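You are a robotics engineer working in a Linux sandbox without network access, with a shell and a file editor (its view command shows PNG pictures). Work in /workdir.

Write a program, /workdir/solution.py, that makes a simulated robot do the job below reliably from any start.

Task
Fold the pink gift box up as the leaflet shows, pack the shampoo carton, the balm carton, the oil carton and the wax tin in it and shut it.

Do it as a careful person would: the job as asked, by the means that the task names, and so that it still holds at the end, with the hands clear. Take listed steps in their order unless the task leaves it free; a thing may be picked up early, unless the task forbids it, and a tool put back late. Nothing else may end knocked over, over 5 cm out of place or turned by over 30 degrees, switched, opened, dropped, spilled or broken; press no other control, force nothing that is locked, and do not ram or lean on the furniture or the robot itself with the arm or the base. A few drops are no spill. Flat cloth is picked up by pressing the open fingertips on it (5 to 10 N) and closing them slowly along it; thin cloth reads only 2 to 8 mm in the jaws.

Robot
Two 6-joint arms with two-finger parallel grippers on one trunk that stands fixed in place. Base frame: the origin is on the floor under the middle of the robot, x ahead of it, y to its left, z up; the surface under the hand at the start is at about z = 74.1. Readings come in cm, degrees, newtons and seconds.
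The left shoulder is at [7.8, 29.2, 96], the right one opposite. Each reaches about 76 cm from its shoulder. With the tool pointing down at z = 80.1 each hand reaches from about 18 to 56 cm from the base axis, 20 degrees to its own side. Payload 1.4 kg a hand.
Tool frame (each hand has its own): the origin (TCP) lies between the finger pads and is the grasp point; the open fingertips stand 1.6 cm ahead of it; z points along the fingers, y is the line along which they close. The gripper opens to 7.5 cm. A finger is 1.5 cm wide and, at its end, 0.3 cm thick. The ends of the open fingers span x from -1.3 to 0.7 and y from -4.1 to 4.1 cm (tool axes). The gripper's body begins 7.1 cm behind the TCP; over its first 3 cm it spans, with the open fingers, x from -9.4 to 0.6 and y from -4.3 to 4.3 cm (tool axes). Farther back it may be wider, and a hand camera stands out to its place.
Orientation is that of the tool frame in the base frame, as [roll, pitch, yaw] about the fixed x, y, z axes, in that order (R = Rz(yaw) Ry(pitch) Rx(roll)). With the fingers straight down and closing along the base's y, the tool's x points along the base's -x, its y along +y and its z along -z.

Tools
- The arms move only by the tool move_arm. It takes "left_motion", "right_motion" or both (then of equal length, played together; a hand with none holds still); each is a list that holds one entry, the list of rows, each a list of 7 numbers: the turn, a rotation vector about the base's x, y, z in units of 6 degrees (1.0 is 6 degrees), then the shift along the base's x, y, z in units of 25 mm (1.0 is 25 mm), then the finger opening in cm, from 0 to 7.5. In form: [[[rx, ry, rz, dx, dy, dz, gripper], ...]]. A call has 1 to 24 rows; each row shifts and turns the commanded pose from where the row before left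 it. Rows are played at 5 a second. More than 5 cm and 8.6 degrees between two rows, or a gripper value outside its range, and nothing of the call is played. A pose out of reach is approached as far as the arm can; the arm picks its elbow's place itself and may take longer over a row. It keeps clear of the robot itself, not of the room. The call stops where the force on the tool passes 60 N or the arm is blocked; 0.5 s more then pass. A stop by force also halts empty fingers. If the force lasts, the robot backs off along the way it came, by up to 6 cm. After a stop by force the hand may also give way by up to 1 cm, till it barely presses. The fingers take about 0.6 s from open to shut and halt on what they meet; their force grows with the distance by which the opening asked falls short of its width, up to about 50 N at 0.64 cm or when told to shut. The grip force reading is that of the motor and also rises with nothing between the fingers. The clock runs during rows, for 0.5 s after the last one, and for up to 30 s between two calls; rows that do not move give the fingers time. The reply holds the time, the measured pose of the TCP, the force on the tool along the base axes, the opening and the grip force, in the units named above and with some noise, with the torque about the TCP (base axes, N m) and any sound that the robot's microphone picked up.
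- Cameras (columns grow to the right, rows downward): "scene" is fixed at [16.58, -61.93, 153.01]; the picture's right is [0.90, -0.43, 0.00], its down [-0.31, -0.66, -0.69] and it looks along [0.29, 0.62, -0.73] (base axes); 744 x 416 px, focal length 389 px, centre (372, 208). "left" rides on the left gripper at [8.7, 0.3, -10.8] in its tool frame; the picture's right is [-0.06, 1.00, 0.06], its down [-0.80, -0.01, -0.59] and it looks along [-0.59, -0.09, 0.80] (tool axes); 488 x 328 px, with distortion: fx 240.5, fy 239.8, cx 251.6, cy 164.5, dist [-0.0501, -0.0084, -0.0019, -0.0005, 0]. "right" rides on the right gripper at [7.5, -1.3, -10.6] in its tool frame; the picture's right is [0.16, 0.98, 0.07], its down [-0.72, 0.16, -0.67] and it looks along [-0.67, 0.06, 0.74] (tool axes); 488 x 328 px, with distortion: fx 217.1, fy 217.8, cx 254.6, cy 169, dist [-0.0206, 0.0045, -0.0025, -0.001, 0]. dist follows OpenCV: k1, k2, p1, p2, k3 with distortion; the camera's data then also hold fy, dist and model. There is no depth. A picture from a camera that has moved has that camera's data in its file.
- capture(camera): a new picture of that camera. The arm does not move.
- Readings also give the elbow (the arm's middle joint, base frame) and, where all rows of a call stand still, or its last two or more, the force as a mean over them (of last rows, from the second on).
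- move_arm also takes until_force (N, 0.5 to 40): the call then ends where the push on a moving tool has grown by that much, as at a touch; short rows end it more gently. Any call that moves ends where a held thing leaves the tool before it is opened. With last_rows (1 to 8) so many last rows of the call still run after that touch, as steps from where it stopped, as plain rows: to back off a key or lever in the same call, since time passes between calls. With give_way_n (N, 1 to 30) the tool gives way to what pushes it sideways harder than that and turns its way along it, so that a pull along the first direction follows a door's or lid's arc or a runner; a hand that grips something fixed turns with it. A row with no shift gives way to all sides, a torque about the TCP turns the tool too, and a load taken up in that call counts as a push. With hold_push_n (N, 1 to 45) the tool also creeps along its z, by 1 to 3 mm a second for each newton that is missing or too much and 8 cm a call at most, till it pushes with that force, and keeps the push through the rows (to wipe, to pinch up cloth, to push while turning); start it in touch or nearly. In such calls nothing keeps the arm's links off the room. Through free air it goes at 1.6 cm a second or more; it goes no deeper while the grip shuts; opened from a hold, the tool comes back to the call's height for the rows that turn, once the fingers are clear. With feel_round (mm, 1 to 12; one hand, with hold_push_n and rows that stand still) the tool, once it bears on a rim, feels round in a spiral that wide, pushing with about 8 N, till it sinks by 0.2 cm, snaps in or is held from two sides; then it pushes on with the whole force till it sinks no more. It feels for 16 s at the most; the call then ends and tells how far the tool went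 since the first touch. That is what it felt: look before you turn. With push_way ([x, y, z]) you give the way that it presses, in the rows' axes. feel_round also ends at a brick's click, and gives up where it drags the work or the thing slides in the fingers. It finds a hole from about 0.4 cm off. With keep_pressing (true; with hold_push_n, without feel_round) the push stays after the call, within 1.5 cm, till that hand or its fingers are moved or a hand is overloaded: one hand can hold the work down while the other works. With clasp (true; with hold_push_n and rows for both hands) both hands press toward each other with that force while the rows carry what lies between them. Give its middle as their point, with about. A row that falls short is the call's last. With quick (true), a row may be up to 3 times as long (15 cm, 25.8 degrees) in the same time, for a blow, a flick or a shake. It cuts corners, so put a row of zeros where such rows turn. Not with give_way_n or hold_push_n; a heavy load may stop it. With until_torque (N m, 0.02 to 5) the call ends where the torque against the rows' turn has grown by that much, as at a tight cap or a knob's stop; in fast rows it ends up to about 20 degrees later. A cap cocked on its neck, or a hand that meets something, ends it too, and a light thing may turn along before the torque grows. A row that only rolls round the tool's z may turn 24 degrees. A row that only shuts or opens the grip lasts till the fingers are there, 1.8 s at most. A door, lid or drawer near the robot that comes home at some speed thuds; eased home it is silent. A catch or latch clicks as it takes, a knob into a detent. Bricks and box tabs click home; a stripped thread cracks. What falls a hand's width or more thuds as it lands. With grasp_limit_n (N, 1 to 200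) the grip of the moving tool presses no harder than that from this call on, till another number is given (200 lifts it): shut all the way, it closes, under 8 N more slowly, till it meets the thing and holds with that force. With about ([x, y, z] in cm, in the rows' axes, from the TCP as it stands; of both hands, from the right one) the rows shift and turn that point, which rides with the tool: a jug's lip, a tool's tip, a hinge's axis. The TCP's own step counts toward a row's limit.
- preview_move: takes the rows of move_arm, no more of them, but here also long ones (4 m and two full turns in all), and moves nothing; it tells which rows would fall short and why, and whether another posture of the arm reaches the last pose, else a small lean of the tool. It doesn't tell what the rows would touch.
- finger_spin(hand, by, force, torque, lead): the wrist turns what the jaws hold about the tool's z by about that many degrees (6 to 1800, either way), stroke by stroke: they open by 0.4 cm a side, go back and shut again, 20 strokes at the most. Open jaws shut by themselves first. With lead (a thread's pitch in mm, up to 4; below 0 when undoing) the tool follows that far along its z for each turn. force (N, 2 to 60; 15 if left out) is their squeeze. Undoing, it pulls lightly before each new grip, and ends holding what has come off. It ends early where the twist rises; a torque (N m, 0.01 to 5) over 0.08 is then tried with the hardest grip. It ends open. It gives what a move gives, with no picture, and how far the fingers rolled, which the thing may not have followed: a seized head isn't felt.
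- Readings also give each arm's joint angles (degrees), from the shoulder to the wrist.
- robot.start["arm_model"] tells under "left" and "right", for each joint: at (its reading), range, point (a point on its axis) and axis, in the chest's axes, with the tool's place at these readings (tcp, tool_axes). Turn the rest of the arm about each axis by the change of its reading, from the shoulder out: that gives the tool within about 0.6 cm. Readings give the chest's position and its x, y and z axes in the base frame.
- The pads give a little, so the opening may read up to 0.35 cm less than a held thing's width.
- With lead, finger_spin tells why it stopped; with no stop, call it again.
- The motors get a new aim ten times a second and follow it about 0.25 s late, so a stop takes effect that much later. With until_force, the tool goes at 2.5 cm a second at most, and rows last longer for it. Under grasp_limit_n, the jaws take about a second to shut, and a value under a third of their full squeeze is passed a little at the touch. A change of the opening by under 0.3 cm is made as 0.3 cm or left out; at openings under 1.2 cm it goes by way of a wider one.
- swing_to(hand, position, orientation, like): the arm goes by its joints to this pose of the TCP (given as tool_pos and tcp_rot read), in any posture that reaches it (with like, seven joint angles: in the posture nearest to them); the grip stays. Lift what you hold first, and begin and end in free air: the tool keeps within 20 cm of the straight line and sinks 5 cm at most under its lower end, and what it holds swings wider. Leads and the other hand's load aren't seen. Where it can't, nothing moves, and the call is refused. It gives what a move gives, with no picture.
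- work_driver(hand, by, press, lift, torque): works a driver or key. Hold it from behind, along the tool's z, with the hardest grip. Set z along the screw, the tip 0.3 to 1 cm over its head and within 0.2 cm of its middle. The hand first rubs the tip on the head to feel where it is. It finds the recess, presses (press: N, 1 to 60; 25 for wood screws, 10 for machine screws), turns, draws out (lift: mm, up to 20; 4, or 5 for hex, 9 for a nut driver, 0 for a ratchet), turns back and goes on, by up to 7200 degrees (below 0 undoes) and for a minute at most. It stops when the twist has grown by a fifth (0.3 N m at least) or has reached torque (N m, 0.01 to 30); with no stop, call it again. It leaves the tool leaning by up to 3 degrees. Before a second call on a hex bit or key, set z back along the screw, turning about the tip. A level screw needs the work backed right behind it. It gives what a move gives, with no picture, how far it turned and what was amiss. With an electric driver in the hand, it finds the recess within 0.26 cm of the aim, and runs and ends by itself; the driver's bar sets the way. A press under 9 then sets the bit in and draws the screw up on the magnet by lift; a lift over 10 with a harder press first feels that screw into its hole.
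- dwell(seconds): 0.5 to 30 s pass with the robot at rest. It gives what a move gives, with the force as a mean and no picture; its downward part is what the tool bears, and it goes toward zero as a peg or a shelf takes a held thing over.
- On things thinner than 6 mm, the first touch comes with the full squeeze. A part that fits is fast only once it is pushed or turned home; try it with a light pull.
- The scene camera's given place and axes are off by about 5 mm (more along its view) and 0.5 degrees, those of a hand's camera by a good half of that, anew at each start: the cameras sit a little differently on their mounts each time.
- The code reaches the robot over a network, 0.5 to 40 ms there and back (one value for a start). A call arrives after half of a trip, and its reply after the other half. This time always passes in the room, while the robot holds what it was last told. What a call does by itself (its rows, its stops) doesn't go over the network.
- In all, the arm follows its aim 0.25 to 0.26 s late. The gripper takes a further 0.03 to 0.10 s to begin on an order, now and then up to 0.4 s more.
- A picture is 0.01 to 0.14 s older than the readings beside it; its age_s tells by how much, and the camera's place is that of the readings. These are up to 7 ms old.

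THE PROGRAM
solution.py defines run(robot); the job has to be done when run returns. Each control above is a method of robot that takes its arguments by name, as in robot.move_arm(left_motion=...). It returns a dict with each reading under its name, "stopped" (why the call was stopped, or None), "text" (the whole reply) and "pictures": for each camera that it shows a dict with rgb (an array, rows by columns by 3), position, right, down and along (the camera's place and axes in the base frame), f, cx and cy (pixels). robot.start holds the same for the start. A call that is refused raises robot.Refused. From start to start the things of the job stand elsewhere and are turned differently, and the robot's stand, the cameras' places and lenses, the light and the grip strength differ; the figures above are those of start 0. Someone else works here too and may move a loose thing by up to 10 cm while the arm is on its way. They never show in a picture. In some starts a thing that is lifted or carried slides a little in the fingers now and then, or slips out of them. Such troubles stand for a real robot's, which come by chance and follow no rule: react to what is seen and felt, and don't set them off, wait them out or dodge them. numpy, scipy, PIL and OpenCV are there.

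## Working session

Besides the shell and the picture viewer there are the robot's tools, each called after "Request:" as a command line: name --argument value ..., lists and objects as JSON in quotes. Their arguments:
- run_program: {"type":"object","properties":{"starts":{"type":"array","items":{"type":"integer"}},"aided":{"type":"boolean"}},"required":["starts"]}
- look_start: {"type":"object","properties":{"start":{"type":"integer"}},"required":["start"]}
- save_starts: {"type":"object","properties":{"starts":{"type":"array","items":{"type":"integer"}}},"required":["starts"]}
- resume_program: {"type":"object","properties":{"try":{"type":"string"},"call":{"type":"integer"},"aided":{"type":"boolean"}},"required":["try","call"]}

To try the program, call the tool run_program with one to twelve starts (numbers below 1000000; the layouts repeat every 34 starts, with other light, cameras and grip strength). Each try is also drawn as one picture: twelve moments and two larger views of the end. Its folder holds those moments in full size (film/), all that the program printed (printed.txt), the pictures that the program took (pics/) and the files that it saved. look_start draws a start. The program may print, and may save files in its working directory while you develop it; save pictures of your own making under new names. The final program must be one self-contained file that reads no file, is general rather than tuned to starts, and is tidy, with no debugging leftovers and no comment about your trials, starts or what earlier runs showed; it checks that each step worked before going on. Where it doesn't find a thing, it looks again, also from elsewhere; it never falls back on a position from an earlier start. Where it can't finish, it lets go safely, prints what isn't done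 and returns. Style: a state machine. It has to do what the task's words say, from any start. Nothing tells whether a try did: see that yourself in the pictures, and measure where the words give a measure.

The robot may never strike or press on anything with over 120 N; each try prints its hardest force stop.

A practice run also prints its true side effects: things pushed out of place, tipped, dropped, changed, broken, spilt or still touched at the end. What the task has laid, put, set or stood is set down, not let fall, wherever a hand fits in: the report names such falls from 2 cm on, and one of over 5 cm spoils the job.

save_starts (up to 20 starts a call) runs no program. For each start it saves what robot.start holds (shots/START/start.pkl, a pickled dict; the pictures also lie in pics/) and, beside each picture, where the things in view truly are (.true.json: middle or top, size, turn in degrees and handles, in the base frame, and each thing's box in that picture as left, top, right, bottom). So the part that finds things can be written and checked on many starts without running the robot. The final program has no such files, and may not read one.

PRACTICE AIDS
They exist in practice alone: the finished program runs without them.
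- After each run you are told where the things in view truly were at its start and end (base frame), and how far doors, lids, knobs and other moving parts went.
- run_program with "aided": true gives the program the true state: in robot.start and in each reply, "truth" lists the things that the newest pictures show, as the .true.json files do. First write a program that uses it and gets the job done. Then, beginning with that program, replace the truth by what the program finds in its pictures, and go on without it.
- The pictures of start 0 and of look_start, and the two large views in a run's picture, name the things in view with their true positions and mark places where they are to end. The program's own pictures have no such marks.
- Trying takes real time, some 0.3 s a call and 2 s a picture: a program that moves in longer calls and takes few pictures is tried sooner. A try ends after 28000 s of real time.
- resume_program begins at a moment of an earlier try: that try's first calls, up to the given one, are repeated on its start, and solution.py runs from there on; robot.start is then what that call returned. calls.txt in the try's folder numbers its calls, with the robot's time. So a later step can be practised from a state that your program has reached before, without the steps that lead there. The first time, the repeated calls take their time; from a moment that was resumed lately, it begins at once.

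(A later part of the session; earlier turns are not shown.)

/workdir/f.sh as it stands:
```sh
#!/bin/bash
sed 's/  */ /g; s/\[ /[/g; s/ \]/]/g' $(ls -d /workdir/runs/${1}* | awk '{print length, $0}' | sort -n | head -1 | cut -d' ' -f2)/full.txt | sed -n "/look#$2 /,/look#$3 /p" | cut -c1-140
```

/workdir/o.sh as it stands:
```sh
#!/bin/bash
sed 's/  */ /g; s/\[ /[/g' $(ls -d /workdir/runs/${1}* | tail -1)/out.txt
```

```bash
cd /workdir && ./f.sh 055 16 17 | head -12; ./f.sh 055 49 53 | grep -v '^ l '; ./f.sh 055 55 57 | grep -v '^ l '
```

```text
 look#16 c160 r 0.90 [-0.8 -1.3 -0.1 -1.5] 
 r [-6.8 -0.1 1.1] m [0.1 -0.1 0.] F [0 0 1] g7.5/0 
 r [-6.8 -0.2 1.1] m [0.1 -0.2 0.] F [0 1 0] g7.5/0 
 r [-6.9 -0.2 1.1] m [-0. -0.2 0.] F [0 2 0] g7.5/0 
 r [-7. 0.3 1.] m [-0.2 0.3 0.7] F [-1 2 -7] g7.5/0 
 r [-7.4 0.4 0.5] m [-0.5 0.4 0.2] F [-4 1 -29] g7.4/0 
 r [-7.5 0.3 0.4] m [-0.7 0.3 0.1] F [-1 1 -29] g7.0/22 
 >> stopped in row 6 (right hand): the force on the tool passed its limit at 60 N (the readings are from after the stop); the commanded pose
 r [-8.6 -0.4 0.6] m [-0.3 -0.4 0.3] F [0 -2 -4] g6.4/0 box=39.1,-3.1,-10,t0
SETBACK the right arm was stopped play ['fold_side', 'crease', 'f']
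 cpu 0
== recover
 look#49 c414 r 0.82 [-0.9 -1.6 0.1 -2.5] 
 r [-1.7 -10.9 0.8] m [-0.2 -0. -0.3] F [0 -1 0] g7.5/0 
 r [-1.7 -10.9 0.9] m [-0.2 0. -0.2] F [1 0 0] g7.5/0 
 r [-1.6 -10.8 0.8] m [-0.1 0.1 -0.3] F [0 0 0] g7.5/0 
 r [-1.3 -10.9 0.6] m [0.2 -0. 0.3] F [2 -1 -8] g7.5/0 
 r [-1.5 -11.1 0.1] m [-0. -0.2 -0.2] F [0 -3 -25] g7.5/0 
 r [-1.5 -11.2 0.1] m [-0. -0.3 -0.2] F [0 -1 -22] g7.0/22 
 r [-1.6 -11.8 0.4] m [-0.1 0.6 0.1] F [1 8 -26] g5.6/11 rim=14 inner=24 box=39.7,-6.1,1,t0
 r [-1.5 -11.7 0.3] m [-0. 0.7 0.1] F [1 4 -24] g6.3/0 rim=0 inner=6
 r [-1.3 -12.1 3.] m [0.2 -0.1 0.5] F [0 0 1] g7.5/0 
 r [-1.7 -12. 2.8] m [-0.2 0.1 -0.2] F [-1 0 1] g7.5/0 
 look#50 c427 rs 0.88 [-0.9 -1.6 0.1 -2.6] rim:-1/0 front:2/0 inner:4/6
 r [-1.6 -15.6 7.5] m [-0.2 0. -0.] F [0 0 0] g7.5/0 
 r [0. -16.9 7.5] m [0. 0.1 0.] F [2 0 0] g3.0/0 
 look#51 c433 lrs 0.89 [-0.9 -1.6 0.1 -2.6] 
 press left [-3.0, 10.5, 0.3] 60 -20 6.0 24
 scoop_front right front 0 90 4
 r [-0.1 -18.5 0.6] m [-0.1 0.1 0.] F [0 0 0] g3.0/0 
 r [-0.1 -18.6 0.2] m [-0.1 0.2 0.2] F [0 1 -7] g3.0/0 
 r [-0.4 -17.8 0.7] m [-0.4 -1.1 -0.6] F [1 8 0] g3.0/3 rim=3 inner=10
 r [-0.4 -17.6 1.6] m [-0.4 -1.1 -0.2] F [1 8 -1] g3.1/4 rim=6 front=2 inner=14
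 r [-0.4 -17.2 2.7] m [-0.4 -1. 0.1] F [1 8 -1] g3.1/3 rim=10 front=4 inner=19
 r [-0.3 -16.2 4.1] m [-0.3 -0.5 0.5] F [-1 8 -2] g3.0/3 rim=17 front=7 inner=27
 r [-0.3 -14.5 5.] m [-0.3 0.3 0.2] F [3 5 -1] g3.0/2 rim=20 inner=51
 r [-0.3 -13.1 6.1] m [-0.3 0.6 0.1] F [1 4 0] g3.0/1 front=14 inner=60
 r [-0.3 -12.2 6.9] m [-0.3 -0.1 -0.1] F [1 3 -1] g3.0/1 back=4 inner=68 box=39.7,-6.1,1,t3
 r [-0.3 -10.9 7.7] m [-0.3 0.1 0.1] F [-1 3 1] g3.0/1 back=6 inner=80 box=39.7,-6.0,1,t6
 r [-0.3 -9.8 7.7] m [-0.3 -0.3 -0.2] F [1 3 0] g3.0/1 back=9 inner=96 box=39.7,-6.0,1,t9
 r [-0.3 -8.8 7.9] m [-0.3 -0.3 -0.1] F [1 5 0] g3.0/2 back=11 front=16 inner=106 box=39.7,-5.9,1,t11
 r [0.1 -6. 8.4] m [0.1 1.6 0.3] F [2 0 0] g3.0/0 back=0 front=2 inner=53 box=39.7,-6.1,1,t0
 r [-0.1 -16.1 5.5] m [-0.1 0.2 -0.3] F [0 0 0] g3.0/0 rim=6
 r [-0.1 -14.6 7.4] m [0. 0.1 -0.1] F [0 0 0] g3.0/0 
 look#52 c455 lrs 0.86 [-0.9 -1.5 0.1 -2.6] rim:29/6 front:4/2 inner:25/53
 look#53 c460 lrs 0.89 [-0.9 -1.5 0.1 -2.6] rim:25/6 front:4/2 inner:29/53
 look#55 c476 lrs 0.87 [-0.9 -1.6 0.1 -2.8] rim:28/6 front:13/2 inner:23/53
 press left [-3.0, 10.5, 0.3] 60 -20 6.0 24
 scoop_front right front 0 90 4
 r [0.1 -20.3 1.4] m [0.1 -1.7 0.8] F [2 7 -6] g2.9/0 rim=0 front=0 inner=30
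 r [0.3 -20.8 0.5] m [0.3 -2.2 -0.1] F [1 9 -4] g2.9/0 inner=16
 r [0.4 -20.9 0.2] m [0.4 -2.3 -0.4] F [0 10 -6] g2.9/0 inner=11
 r [0.3 -20.9 0.1] m [0.3 -2.1 0.1] F [1 11 -11] g2.9/0 
 r [-0.9 -14. 1.] m [-0.9 2.7 -0.4] F [-1 2 0] g3.0/1 rim=8 front=5 inner=49
 r [-0.9 -13.9 2.3] m [-0.9 2. -0.9] F [0 3 0] g3.0/1 back=3 box=39.7,-6.1,1,t3
 r [-0.9 -13.7 3.3] m [-0.9 1.3 -1.2] F [2 3 0] g3.0/1 back=5 front=8 box=39.7,-6.1,1,t5
 r [-0.9 -13.6 4.1] m [-0.9 0.7 -1.2] F [1 4 1] g3.0/1 back=7 front=10 box=39.7,-6.0,1,t7
 r [-0.9 -13.3 4.9] m [-0.9 0.3 -1.] F [0 5 -1] g3.0/3 front=13
 r [-1. -12.9 5.7] m [-1. 0.1 -0.7] F [1 8 -1] g3.0/3 back=9 rim=10 front=18 inner=51 box=39.7,-6.0,1,t9
 r [-0.9 -11.3 6.5] m [-0.9 0.8 -0.5] F [0 4 -1] g3.0/2 back=6 front=46 box=39.7,-6.1,1,t6
 r [-0.9 -9.6 7.1] m [-0.9 0.7 -0.7] F [0 3 0] g3.0/2 back=4 rim=8 front=68 inner=30 box=39.7,-6.1,1,t4
 r [-0.9 -7.8 7.3] m [-0.9 0.6 -0.7] F [0 3 -1] g3.0/3 rim=5 front=87 inner=15
 r [-0.7 -14.5 5.1] m [-0.7 1.8 -0.7] F [1 0 1] g3.0/0 back=0 front=41 inner=34 box=39.7,-6.1,1,t0
 r [-1.3 -11.3 8.9] m [-0.5 1.8 -0.6] F [-1 2 0] g3.0/0 inner=36
 look#56 c496 lrs 0.85 [-0.9 -1.5 0.1 -2.7] rim:26/6 front:41/42 inner:18/36
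 roll_front right front 0 90 4
 r [-0.3 -13. 10.5] m [-0.3 1.4 -0.2] F [-3 -1 0] g1.5/0 
 r [-0.1 -13.7 10.6] m [-0.1 0.7 -0.1] F [-1 0 0] g1.5/0 
 r [-0. -14.1 10.7] m [-0. 0.3 -0.] F [0 0 1] g1.5/0 
 r [-0.2 -14.4 6.7] m [-0.2 0.1 -0.5] F [0 0 0] g1.5/0 
 r [-0.3 -14.4 6.7] m [-0.3 0. -0.5] F [1 -1 0] g1.5/0 
 r [-0.2 -14.4 6.8] m [-0.2 -0. -0.4] F [1 0 0] g1.5/0 
 r [-0.1 -9.4 8.8] m [-0.1 -0.3 0.2] F [1 1 0] g1.5/0 back=3 rim=8 front=61 inner=45 box=39.7,-6.1,1,t3
 r [-0.1 -5.3 6.6] m [-0.1 -0.4 0.] F [-1 1 -1] g5.6/0 back=0 rim=11 front=88 inner=64 box=39.7,-6.1,1,t0
 r [0.2 -5.8 3.5] m [0.2 -0.7 0.2] F [1 -2 -4] g3.3/2 fe-=90 rim=17 front=90 inner=118 fe+=90 s+=85
 r [-0. -6.1 3.4] m [-0. 0.2 1.3] F [5 2 -4] g2.3/16 inner=121
 r [-0. -7.8 3.4] m [-0. 0.5 0.4] F [2 1 1] g2.1/15 inner=125
 stroke_front right front 0 90 4
 r [0.2 -8.5 3.1] m [0.2 0.5 1.3] F [0 1 -4] g2.8/0 rim=15
 r [0.2 -7.7 3.] m [0.2 0.6 0.8] F [1 -1 -1] g2.3/8 inner=128
 r [0.2 -7.8 2.9] m [0.2 0.5 1.1] F [1 0 -18] g2.2/10 rim=19
 r [0.2 -7.9 2.5] m [0.2 0.4 0.7] F [-1 1 -24] g1.8/10 rim=32 inner=125 s+=87
 r [0.2 -8.1 0.2] m [0.2 0.2 -1.6] F [-3 0 -22] g1.4/10 rim=49 inner=123
 r [-0.1 -7.7 0.2] m [-0.3 -0. 0.1] F [4 2 -2] g1.4/9 
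 r [0. -8.9 1.9] m [0. 0.8 0.1] F [0 -2 0] g4.0/1 rim=33 front=86 inner=104
 r [-0. -5.6 6.8] m [-0.1 1.4 -0.7] F [1 -2 6] g4.3/19 back=16 fe-=88 rim=20 front=79 inner=101 fe+=88 box=39.7,-5.8,1,t16
 look#57 c520 lrs 0.55 [-0.8 -1.4 -1.1 -1.5] be-:85/91 back:0/6 fe-:94/89 rim:59/20 front:81/80 inner:74/106 fe+:94/89 s+:82/88
```

```bash
cd /workdir && for r in 033 034 035 036 037; do echo == $r; ./o.sh $r | grep -E "rim=|front=|inner=" | sed 's/ m \[[^]]*\]//; s/ [bf]e[+-]=[0-9-]*//g; s/ s[+-]=[0-9]*//g; s/box=.*//' | cut -c1-90 | head -24; done
```

```text
== 033
 r [-0.4 -11.4 -0. ] F [0 1 -25] g6.4/9 rim=2 inner=2
 r [-0.3 -11.6 0.2] F [0 2 -26] g6.0/5 rim=16 inner=23
 r [-0.3 -11.5 0.2] F [0 0 -24] g6.9/0 rim=1 inner=5
CHECKPOINT rim call 470 t=625 rim=1 inner=5 
 r [-0.3 -17.9 1.2] F [0 7 0] g3.1/3 rim=5 inner=10
 r [-0.3 -17.7 2. ] F [0 7 0] g3.1/3 rim=8 front=3 inner=12
 r [-0.3 -17.3 2.9] F [-1 8 -1] g3.1/4 rim=12 front=5 inner=17
 r [-0.3 -16.6 4. ] F [0 8 -1] g3.1/2 rim=17 front=7 inner=23
 r [-0.2 -14.7 5.3] F [0 5 -1] g3.1/2 rim=37 front=9 inner=26
 r [-0.2 -13.4 6.3] F [0 3 1] g3.1/1 rim=43 front=18
 r [-0.2 -12.3 7.2] F [0 3 2] g3.1/1 front=28 inner=24
 r [-0.3 -10.8 8. ] F [3 3 1] g3.1/1 rim=41 front=41 inner=22
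 r [-0.1 -9.5 8.4] F [2 2 -1] g3.1/0 front=51
 r [-0.1 -7.8 8.6] F [0 1 -1] g3.1/1 front=62
 r [0.2 -16.3 6. ] F [-1 -1 0] g3.0/0 rim=21 front=28 inner=11
CHECKPOINT up call 496 t=662 rim=21 front=28 inner=11 
 r [-0.1 -10. 8.3] F [0 2 1] g1.5/0 rim=29 front=60 inner=15
 r [-0.1 -6.9 8.5] F [-1 1 0] g1.5/0 front=80
 r [0.1 -5.5 8.6] F [2 2 -3] g2.9/0 rim=33 front=84 inner=17
 r [0.2 -4.9 8.2] F [1 0 -3] g3.5/0 rim=37 inner=19
 r [0.2 -4.4 7.9] F [0 0 -3] g3.8/1 rim=39 front=87 inner=21
 r [0.3 -4.1 7.5] F [1 -1 -4] g4.1/1 rim=42
 r [0.4 -3.9 7. ] F [0 0 -5] g4.1/1 rim=47 inner=24
 r [0.3 -3.8 6.9] F [2 1 -8] g4.1/0 front=89
== 034
 r [-0.3 -9.8 8.3] F [3 3 -1] g1.5/0 rim=30 front=60 inner=15
 r [-0.2 -4.5 7.2] F [0 1 -4] g5.6/0 rim=43 front=88 inner=23
 r [0. -4.8 5.1] F [-2 -2 -5] g6.0/2 rim=79 front=76 inner=25
 r [-0. -4.6 4.9] F [1 -2 -7] g5.0/2 front=78
 r [-0.1 -5. 4.5] F [1 -1 -9] g4.0/5 inner=32
 r [-0.1 -5.6 4.1] F [0 -2 -12] g3.5/10 rim=59 inner=64
CHECKPOINT rolled call 506 t=674 rim=59 front=77 inner=64 
 r [-0.2 -5.6 4.1] F [2 4 -6] g3.1/9 rim=55 front=82 inner=68
 r [-0.2 -6. 3.9] F [2 3 -6] g2.6/7 rim=57 front=84 inner=74
 r [-0.1 -6.4 3.4] F [1 1 -8] g1.9/1 rim=76 front=87 inner=72
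 r [-0.1 -6.8 3.4] F [1 0 -7] g1.6/8 inner=84
 r [-0.1 -7.2 3.2] F [3 2 -9] g1.2/20 rim=74 front=90 inner=95
 r [-0.1 -7.1 3.2] F [2 1 -10] g1.1/26 rim=72 inner=98
 r [0. -6. 2.8] F [0 0 -2] g2.6/0 rim=65 front=86 inner=82
 r [0.1 -5. 3.7] F [-3 -1 1] g4.0/0 rim=56 front=79 inner=69
 r [0.2 -7.3 9.2] F [2 1 1] g4.0/0 rim=43 front=52 inner=56
END call 521 t=691 rim=43 front=52 inner=56 
== 035
 r [-0.2 -6.4 3.8] F [3 3 -8] g2.2/6 rim=62 front=85 inner=78
 r [-0.2 -8. 3.7] F [2 1 -4] g1.3/15 front=88 inner=100
 r [-0.1 -8.6 3.5] F [0 2 -4] g2.9/0 rim=64 front=84 inner=74
 r [0.1 -8.2 1.9] F [1 0 -3] g2.9/0 front=87 inner=87
CHECKPOINT deep call 511 t=683 rim=64 front=87 inner=87 
 r [0.2 -8.1 1.8] F [1 0 -4] g1.2/7 rim=70 front=90 inner=105
 r [0.2 -8.2 1.8] F [1 0 -2] g0.9/35 inner=111
 r [0.2 -8.3 1.5] F [1 0 -1] g3.8/0 rim=58 front=85 inner=82
 r [0.3 -6.3 1.3] F [1 -2 0] g3.0/22 rim=22 front=88 inner=126
 r [0.2 -6.7 1.1] F [1 0 0] g2.9/23 rim=18 front=90 inner=135
 r [0.1 -7. 1. ] F [1 1 0] g2.9/23 rim=28 inner=132
 r [0.3 -8.6 1.3] F [-1 -1 1] g3.9/6 front=83 inner=106
 r [-0.5 -6.2 5.6] F [2 -4 18] g4.1/17 back=12 rim=26 front=78 inner=101 
END call 526 t=702 back=12 rim=26 front=78 inner=101 
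== 036
 r [0. -8.3 2.2] F [0 -3 5] g2.8/2 inner=85
 r [0.2 -8.3 2.1] F [1 0 6] g0.9/16 rim=69 front=90 inner=111
 r [-0.1 -8.3 1.3] F [2 -1 -32] g0.9/12 rim=80 inner=100
END call 518 t=692 rim=80 front=90 inner=101 
== 037
 r [0.2 -8.2 1.9] F [0 -2 1] g0.9/14 rim=69 front=90 inner=111
 r [-0.1 -8.3 1.2] F [2 -2 -35] g0.9/15 rim=80 inner=101
CHECKPOINT locked call 525 t=698 rim=79 front=90 inner=100 
CHECKPOINT w1 call 639 t=855 rim=79 front=90 inner=100 
END call 639 t=855 rim=79 front=90 inner=100 
```

```bash
cd /workdir && wc -l src/*.py dev/*.py && cat dev/x1.py && cat src/h_job.py
```

```text
   189 src/a_geom.py
   120 src/b_blank.py
   131 src/c_view.py
   267 src/d_world.py
    80 src/e_goods.py
   318 src/e_rig.py
   465 src/f_fold.py
   206 src/g_pack.py
   279 src/h_job.py
    54 src/i_run.py
    16 dev/brief.py
    37 dev/cam.py
     8 dev/ed.py
   147 dev/exp_lib.py
    93 dev/hook.py
    77 dev/kin.py
    16 dev/lk.py
   106 dev/model.py
    10 dev/mont.py
    11 dev/off.py
    34 dev/plans.py
    16 dev/seq.py
    22 dev/t2.py
    14 dev/t3.py
    11 dev/t4.py
    12 dev/tools.py
    79 dev/track0.py
     3 dev/x1.py
    18 dev/x2.py
    19 dev/xl.py
  2858 total
def main(robot):
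    Dev.cheat = False; Dev.verbose = 0; Dev.maxfails = 2
    work(Job(robot), State.SURVEY)


# ---------------------------------------------------------------- the job

FRONT_COURSE = {"front": (0, 3, 28, 52, 90), "rim": (0, 6, 21, 43, 80), "inner": (0, 10, 11, 56, 99)}
LID_COURSE = {"back": (0, 15, 45, 64, 80, 90), "lid": (0, 6, 15, 47, 62, 91)}


class Job(Packer):
    """The steps of the job. Each looks what is left to do, does it and checks it, or raises a Setback."""

    def survey(self):
        """Finds the blank, the table's edge and the goods, and measures the arms' errors against the blank."""
        world = self.world
        views = [self.picture(camera) for camera in CAMERAS]
        if world.find_box(views, np.arange(-180, 180, 4)) < 0.45 or world.observe(views, {}) < 0.6:
            self.park()
            raise Setback("the blank is not in view")
        for hand, (turn, height) in itertools.product(HANDS, ((-40, 13), (20, 9), (-90, 9))):
            place = (np.clip(world.x[0] - 7, 33, 38), 9 * SIDE[hand], world.x[2] + height)
            self.alone(hand, Step(tool_at(rot(EZ, turn * SIDE[hand]) @ DOWN, place), 3.0))
            views.append(self.picture(hand))
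            world.sight_fingers(views[-1], self.arms[hand].width)
            world.observe(views[-1:], {})
        self.park()
        world.find_table(views + self.look())
        self.seek_goods(KINDS, views)

    def crease(self, name, stance, top, goal):
        """Works a flap over in pinches, each up to the top angle, till it stays at the goal."""
        self.doubts = {name: (0, 120)}
        for _ in range(14):
            if self.world.angle(name) >= goal:
                return
            if self.world.angle(name) < 7:
                self.crack(stance, flap_length(name))
            else:
                self.ratchet(stance, flap_length(name), top)
            self.gauge(stance)
        raise Setback(f"the {name.strip('+-')} does not stay up")

    def fold_side(self):
        """Folds up the side that the hands can best get at."""
        names = [name for name in SIDES if self.world.angle(name) < 80]
        if names:
            stance, = self.arrange(lambda: max((self.best(self.flap_options(name, (0, -3, 3, -6, 6))) for name in names),
                                               key=lambda plan: plan[0]))
            name = stance.crease
            self.alone(stance.hand, stance.step(flap_length(name) - 7, 0, 0, WIDE, INNER))
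            self.look_again()
            self.crease(name, stance, 165, 80)
            self.lift(stance.hand)
            self.look(doubts={end + name[-1]: (-45, 5) for end in ("front ear", "back ear")})

    def fold_ears(self):
        for name in ("front ear+", "back ear+", "front ear-", "back ear-"):
            self.doubts = {name: (-45, 130)}
            for _ in range(4):
                if self.world.angle(name) >= 84:
                    break
                stance, hold = self.ear_stance(name)
                self.take_hold(hold, stance.hand, stance.poke(-30), 15)
                if self.world.angle(name) < 35:
                    self.poke_ear(stance)
                    self.lift(stance.hand)
                    self.inspect()
                if self.world.angle(name) > 15:
                    self.turn_ear(stance, 178)
                    self.lift(stance.hand)
                self.release(hold)
                self.inspect()
            if self.world.angle(name) < 78:
                raise Setback("an ear does not stay in")

    def front_in_place(self):
        return self.tabs_clicked() or sum(map(self.world.angle, FRONT_COURSE)) > 245

    def fold_front(self):
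        world, self.doubts = self.world, FRONT_COURSE
        if not self.front_in_place():
            if world.angle("front") < 15:
                stance, = self.arrange(lambda: self.best(self.flap_options("rim", (0, -1.5, 1.5), 5.07, False)))
                self.alone(stance.hand, stance.step(-2, 0, 0, WIDE, INNER))
                self.crack(stance, 5.07, 30)
                self.gauge(stance)
                self.lift(stance.hand)
            stance, hold = self.front_stance()
            self.take_hold(hold, stance.hand, stance.scoop(11, 0), 24)
            if world.angle("front") < 15:
                self.scoop_front(stance)
                self.lift(stance.hand)
                self.inspect()
            if world.angle("front") >= 15:
                self.roll_front(stance)
                self.stroke_front(stance)
                self.lift(stance.hand)
            self.release(hold)
            self.inspect()
        if not self.front_in_place():
            raise Setback("the front wall does not stay rolled over")
        self.doubts = {}
        for name, angle in {"front": 89.5, "rim": 80, "inner": 99}.items():
            world.expect(name, angle)
        for name in ("side+", "side-", "front ear+", "front ear-"):
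            world.expect(name, 89.3)

    def press_tabs(self):
        """Presses on the rolled wall till both tabs have clicked home."""
        for x in (0, -4, 4):
            if self.tabs_clicked():
                return
            hold, = self.arrange(lambda: self.best(self.holds([(x, -7.7)], z=TOP, grip=0.3, leans=(0, 10), force=32)))
            self.alone(hold.hand, hold.step())
            self.look([hold.hand])
            self.press(hold, 14)
            for force in (22, 30, 38):
                if not self.tabs_clicked() and self.arms[hold.hand].miss(hold.step())[2] > -0.7:
                    self.arms[hold.hand].go(hold.step(-force * EZ), speed=0.3, rest=2)
            self.release(hold)
            self.look()
        if not self.tabs_clicked():
            raise Setback("the tabs have not clicked home")

    def raise_back(self):
        world = self.world
        if world.angle("flap") < 10:
            stance, = self.arrange(lambda: self.best(self.flap_options("flap", (0, -3, 3), whole=False)))
            self.alone(stance.hand, stance.step(-3, 0, 0, WIDE, INNER))
            self.crease("flap", stance, 100, 10)
            self.lift(stance.hand)

        def plan():
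            raised = panel_blocks(world.poses(changes={"back": 90, "lid": 30}))
            return self.choose(self.lid_options(23.6, 30), self.holds([(0, -3), (0, -5), (-3, -5), (3, -5)], raised[5:7]))

        stance, hold = self.arrange(plan, 7, -7.5)
        arm, self.doubts = self.arms[stance.hand], LID_COURSE
        self.take_hold(hold, stance.hand, stance.heave(26.6, 0), 14)
        self.raise_lid(stance, "flap", 32)
        self.look(doubts={"back": (0, 60, 92), "lid": (0, 30, 30)})
        stood = world.angle("back") > 70
        arm.go(stance.heave(12.5, 95), stance.heave(16, 70), stance.heave(22, 35), stance.heave(28, 22))
        self.look(doubts=LID_COURSE)
        self.lift(stance.hand)
        self.release(hold)
        if not stood:
            raise Setback("the back wall did not come up")

    def fold_tucks(self):
        """The wings must stand by themselves to pass the sides. The flap is to keep its spring, which holds the lid."""
        world = self.world
        for name, top, goal in (("wing+", 178, 89), ("wing-", 178, 89), ("flap", 102, 45)):
            if world.angle(name) < goal:
                stance, hold = self.arrange(lambda: self.choose(self.flap_options(name, (0, -2, 2)),
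                                                                self.holds([(x, y) for x in (0, -3, 3) for y in (-3, 0)])))
                self.take_hold(hold, stance.hand, self.on_lid(stance, world.angle("back")), 12)
                self.bear_down(stance)
                self.crease(name, stance, top, goal)
                world.expect("back", 25, 5)
                self.lift(stance.hand)
                self.release(hold)
                self.doubts = LID_COURSE
                self.inspect()

    def pack(self):
        world = self.world
        for name in [name for name in KINDS if name not in world.packed]:
            for _ in range(3):
                self.seek_goods([name])
                if name not in world.goods:
                    raise Setback(f"the {name} is not in view")
                picks = self.grasps(world.goods[name], 1.6)
                if self.best(picks)[0] > -4:
                    break
                self.draw_near(world.goods[name])
            else:
                raise Setback(f"the {name} can't be taken")

            def plan():
                pairs = itertools.product(picks, self.grasps(self.slot(world.goods[name])[0], 0))
                return max(((self.comfort(a[0]) + self.comfort(b[0] + 1) - a[1], a[4], b[4]) for a, b in pairs
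                            if (a[4].hand, a[4].lean) == (b[4].hand, b[4].lean) and b[0] > 0.1),
                           key=lambda pair: pair[0], default=(-np.inf, None, None))

            take, put = self.arrange(plan, 8)
            self.pick(world.goods[name], take)
            self.stow(put)

    def lid_angle(self):
        return self.world.angle("back") + self.world.angle("lid") - 90

    def shut(self):
        world = self.world

        def plan():
            fronts = self.rank([(cost + 0.3 * abs(s.along), s.hand, [
                s.step(0.6, 0.2, -32, 0.2, INNER), s.step(4, 10, -25, 0.2, INNER), s.step(-1.5, 9, -25, 0.2, INNER),
                s.step(-2.5, TOP, -10, 0.2, INNER, (0, -14))], s)
                for cost, s in self.stances("front", (0, -2, 2), (-12, 4, 20, 35))], self.standing("back"))
            return self.choose(self.lid_options(20, 90), fronts)

        back, front = self.arrange(plan, 13.5, -7.5)
        pusher, tucker = self.arms[back.hand], self.arms[front.hand]
        self.travel(**{back.hand: self.over(back.heave(23, 0)), front.hand: front.step(4, 8, -32, 0.2, INNER)})
        self.look(doubts=LID_COURSE)
        tucker.settle(front.step(1.5, 1, -32, 0.2, INNER))
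        tucker.go(front.step(0.6, 0.6, -32, 0.2, INNER), front.step(0.6, 0.2, -32, 0.2, INNER, (0, -6)))
        self.raise_lid(back, "lid", 28.16)
        pusher.go(*[back.lower(angle, 2.5) for angle in (40, 48, 56)], speed=0.5)
        tucker.relax()
        tucker.glide(front.step(3.5, 2, -32, 0.2, INNER), front.step(4, 9, -25, 0.2, INNER))
        aim = 60
        for _ in range(4):
            world.loosen_box(0.6, 2)
            self.look(doubts={"back": (88, 88), "lid": (30, 85)})
            back = back.as_aimed(pusher)
            if abs(self.lid_angle() - 67) < 3.5:
                break
            aim += np.clip(0.8 * (67 - self.lid_angle()), -8, 8)
            pusher.go(back.lower(aim, 2.5), speed=0.4)
        if abs(self.lid_angle() - 66) > 8:
            raise Setback("the lid does not come down")
        self.tuck_flap(back, front, aim)
        if self.lid_angle() < 84:
            raise Setback("the lid does not stay shut")

    def tuck_flap(self, back, front, aim):
        """One hand braces the lid's hinge; the other bends the flap in by its middle and draws it down into the box."""
        world, pusher, tucker = self.world, self.arms[back.hand], self.arms[front.hand]
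        tucker.settle(front.tuck(self.lid_angle(), world.angle("flap")).raised(1.2))
        self.look([front.hand])
        lid = self.lid_angle()
        tucker.settle(front.tuck(lid, world.angle("flap") - 15))
        for flap, push in ((65, 1.0), (80, 2.2), (93, 3.4), (105, 4.6)):
            tucker.go(front.tuck(lid, flap, push), speed=0.4)
            pusher.go(back.lower(aim, 2.5, push))
        world.loosen_box(0.6, 2)
        world.expect("lid", world.angle("lid"), 4)
        self.look(doubts={"flap": (45, 130)})
        back, front = back.as_aimed(pusher), front.as_aimed(tucker)
        for angle in np.linspace(lid, 81, 4)[1:]:
            tucker.go(front.tuck(angle, 105, 4.6), speed=0.4)
            pusher.go(back.lower(aim + angle - lid, 2.5, 4.6), speed=0.3)
        for flap, push in ((80, 2.3), (30, 0)):
            tucker.go(front.tuck(80, flap, push), speed=0.4)
            pusher.go(back.lower(85, 6, push), speed=0.3)
        pusher.go(back.lower(89, 9), speed=0.3)
        tucker.glide(front.step(1, 8.5, -20, 0.2, INNER))
        world.loosen_box(0.6, 2)
        world.expect("lid", 87, 4)
        self.look(doubts={"flap": (20, 100)})
        tucker.glide(front.step(-2.5, 7.5, -10, 0.2, INNER))
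        tucker.go(front.step(-2.5, TOP, -10, 0.2, INNER, (0, -12)), speed=0.4)
        pusher.relax()
        pusher.glide(pusher.here()._replace(grip=WIDE).raised(0.4), pusher.here()._replace(grip=WIDE).raised(5), speed=0.5)
        tucker.relax()
        self.lift(front.hand)
        world.loosen_box(0.6, 2)
        self.look(doubts=LID_COURSE)

    def clear_up(self):
        self.park()
        self.look(doubts=LID_COURSE)

    def recover(self):
        """Lets go gently, clears the hands, and looks how things stand."""
        for arm in self.arms.values():
            arm.relax()
        for arm in self.arms.values():
            if arm.carried and arm.width > arm.carried.size[1] - 0.9:
                self.set_down(arm)
            arm.carried = None
            arm.go(arm.here()._replace(grip=min(arm.width + 3.5, WIDE)), speed=0.5, grasp_limit_n=200)
        self.lift(*HANDS)
        self.park()
        self.world.loosen_box(1.5, 4)
        if self.world.angle("back") > 3 and self.doubts is not LID_COURSE:
            self.look(doubts=LID_COURSE)
        self.inspect()
```

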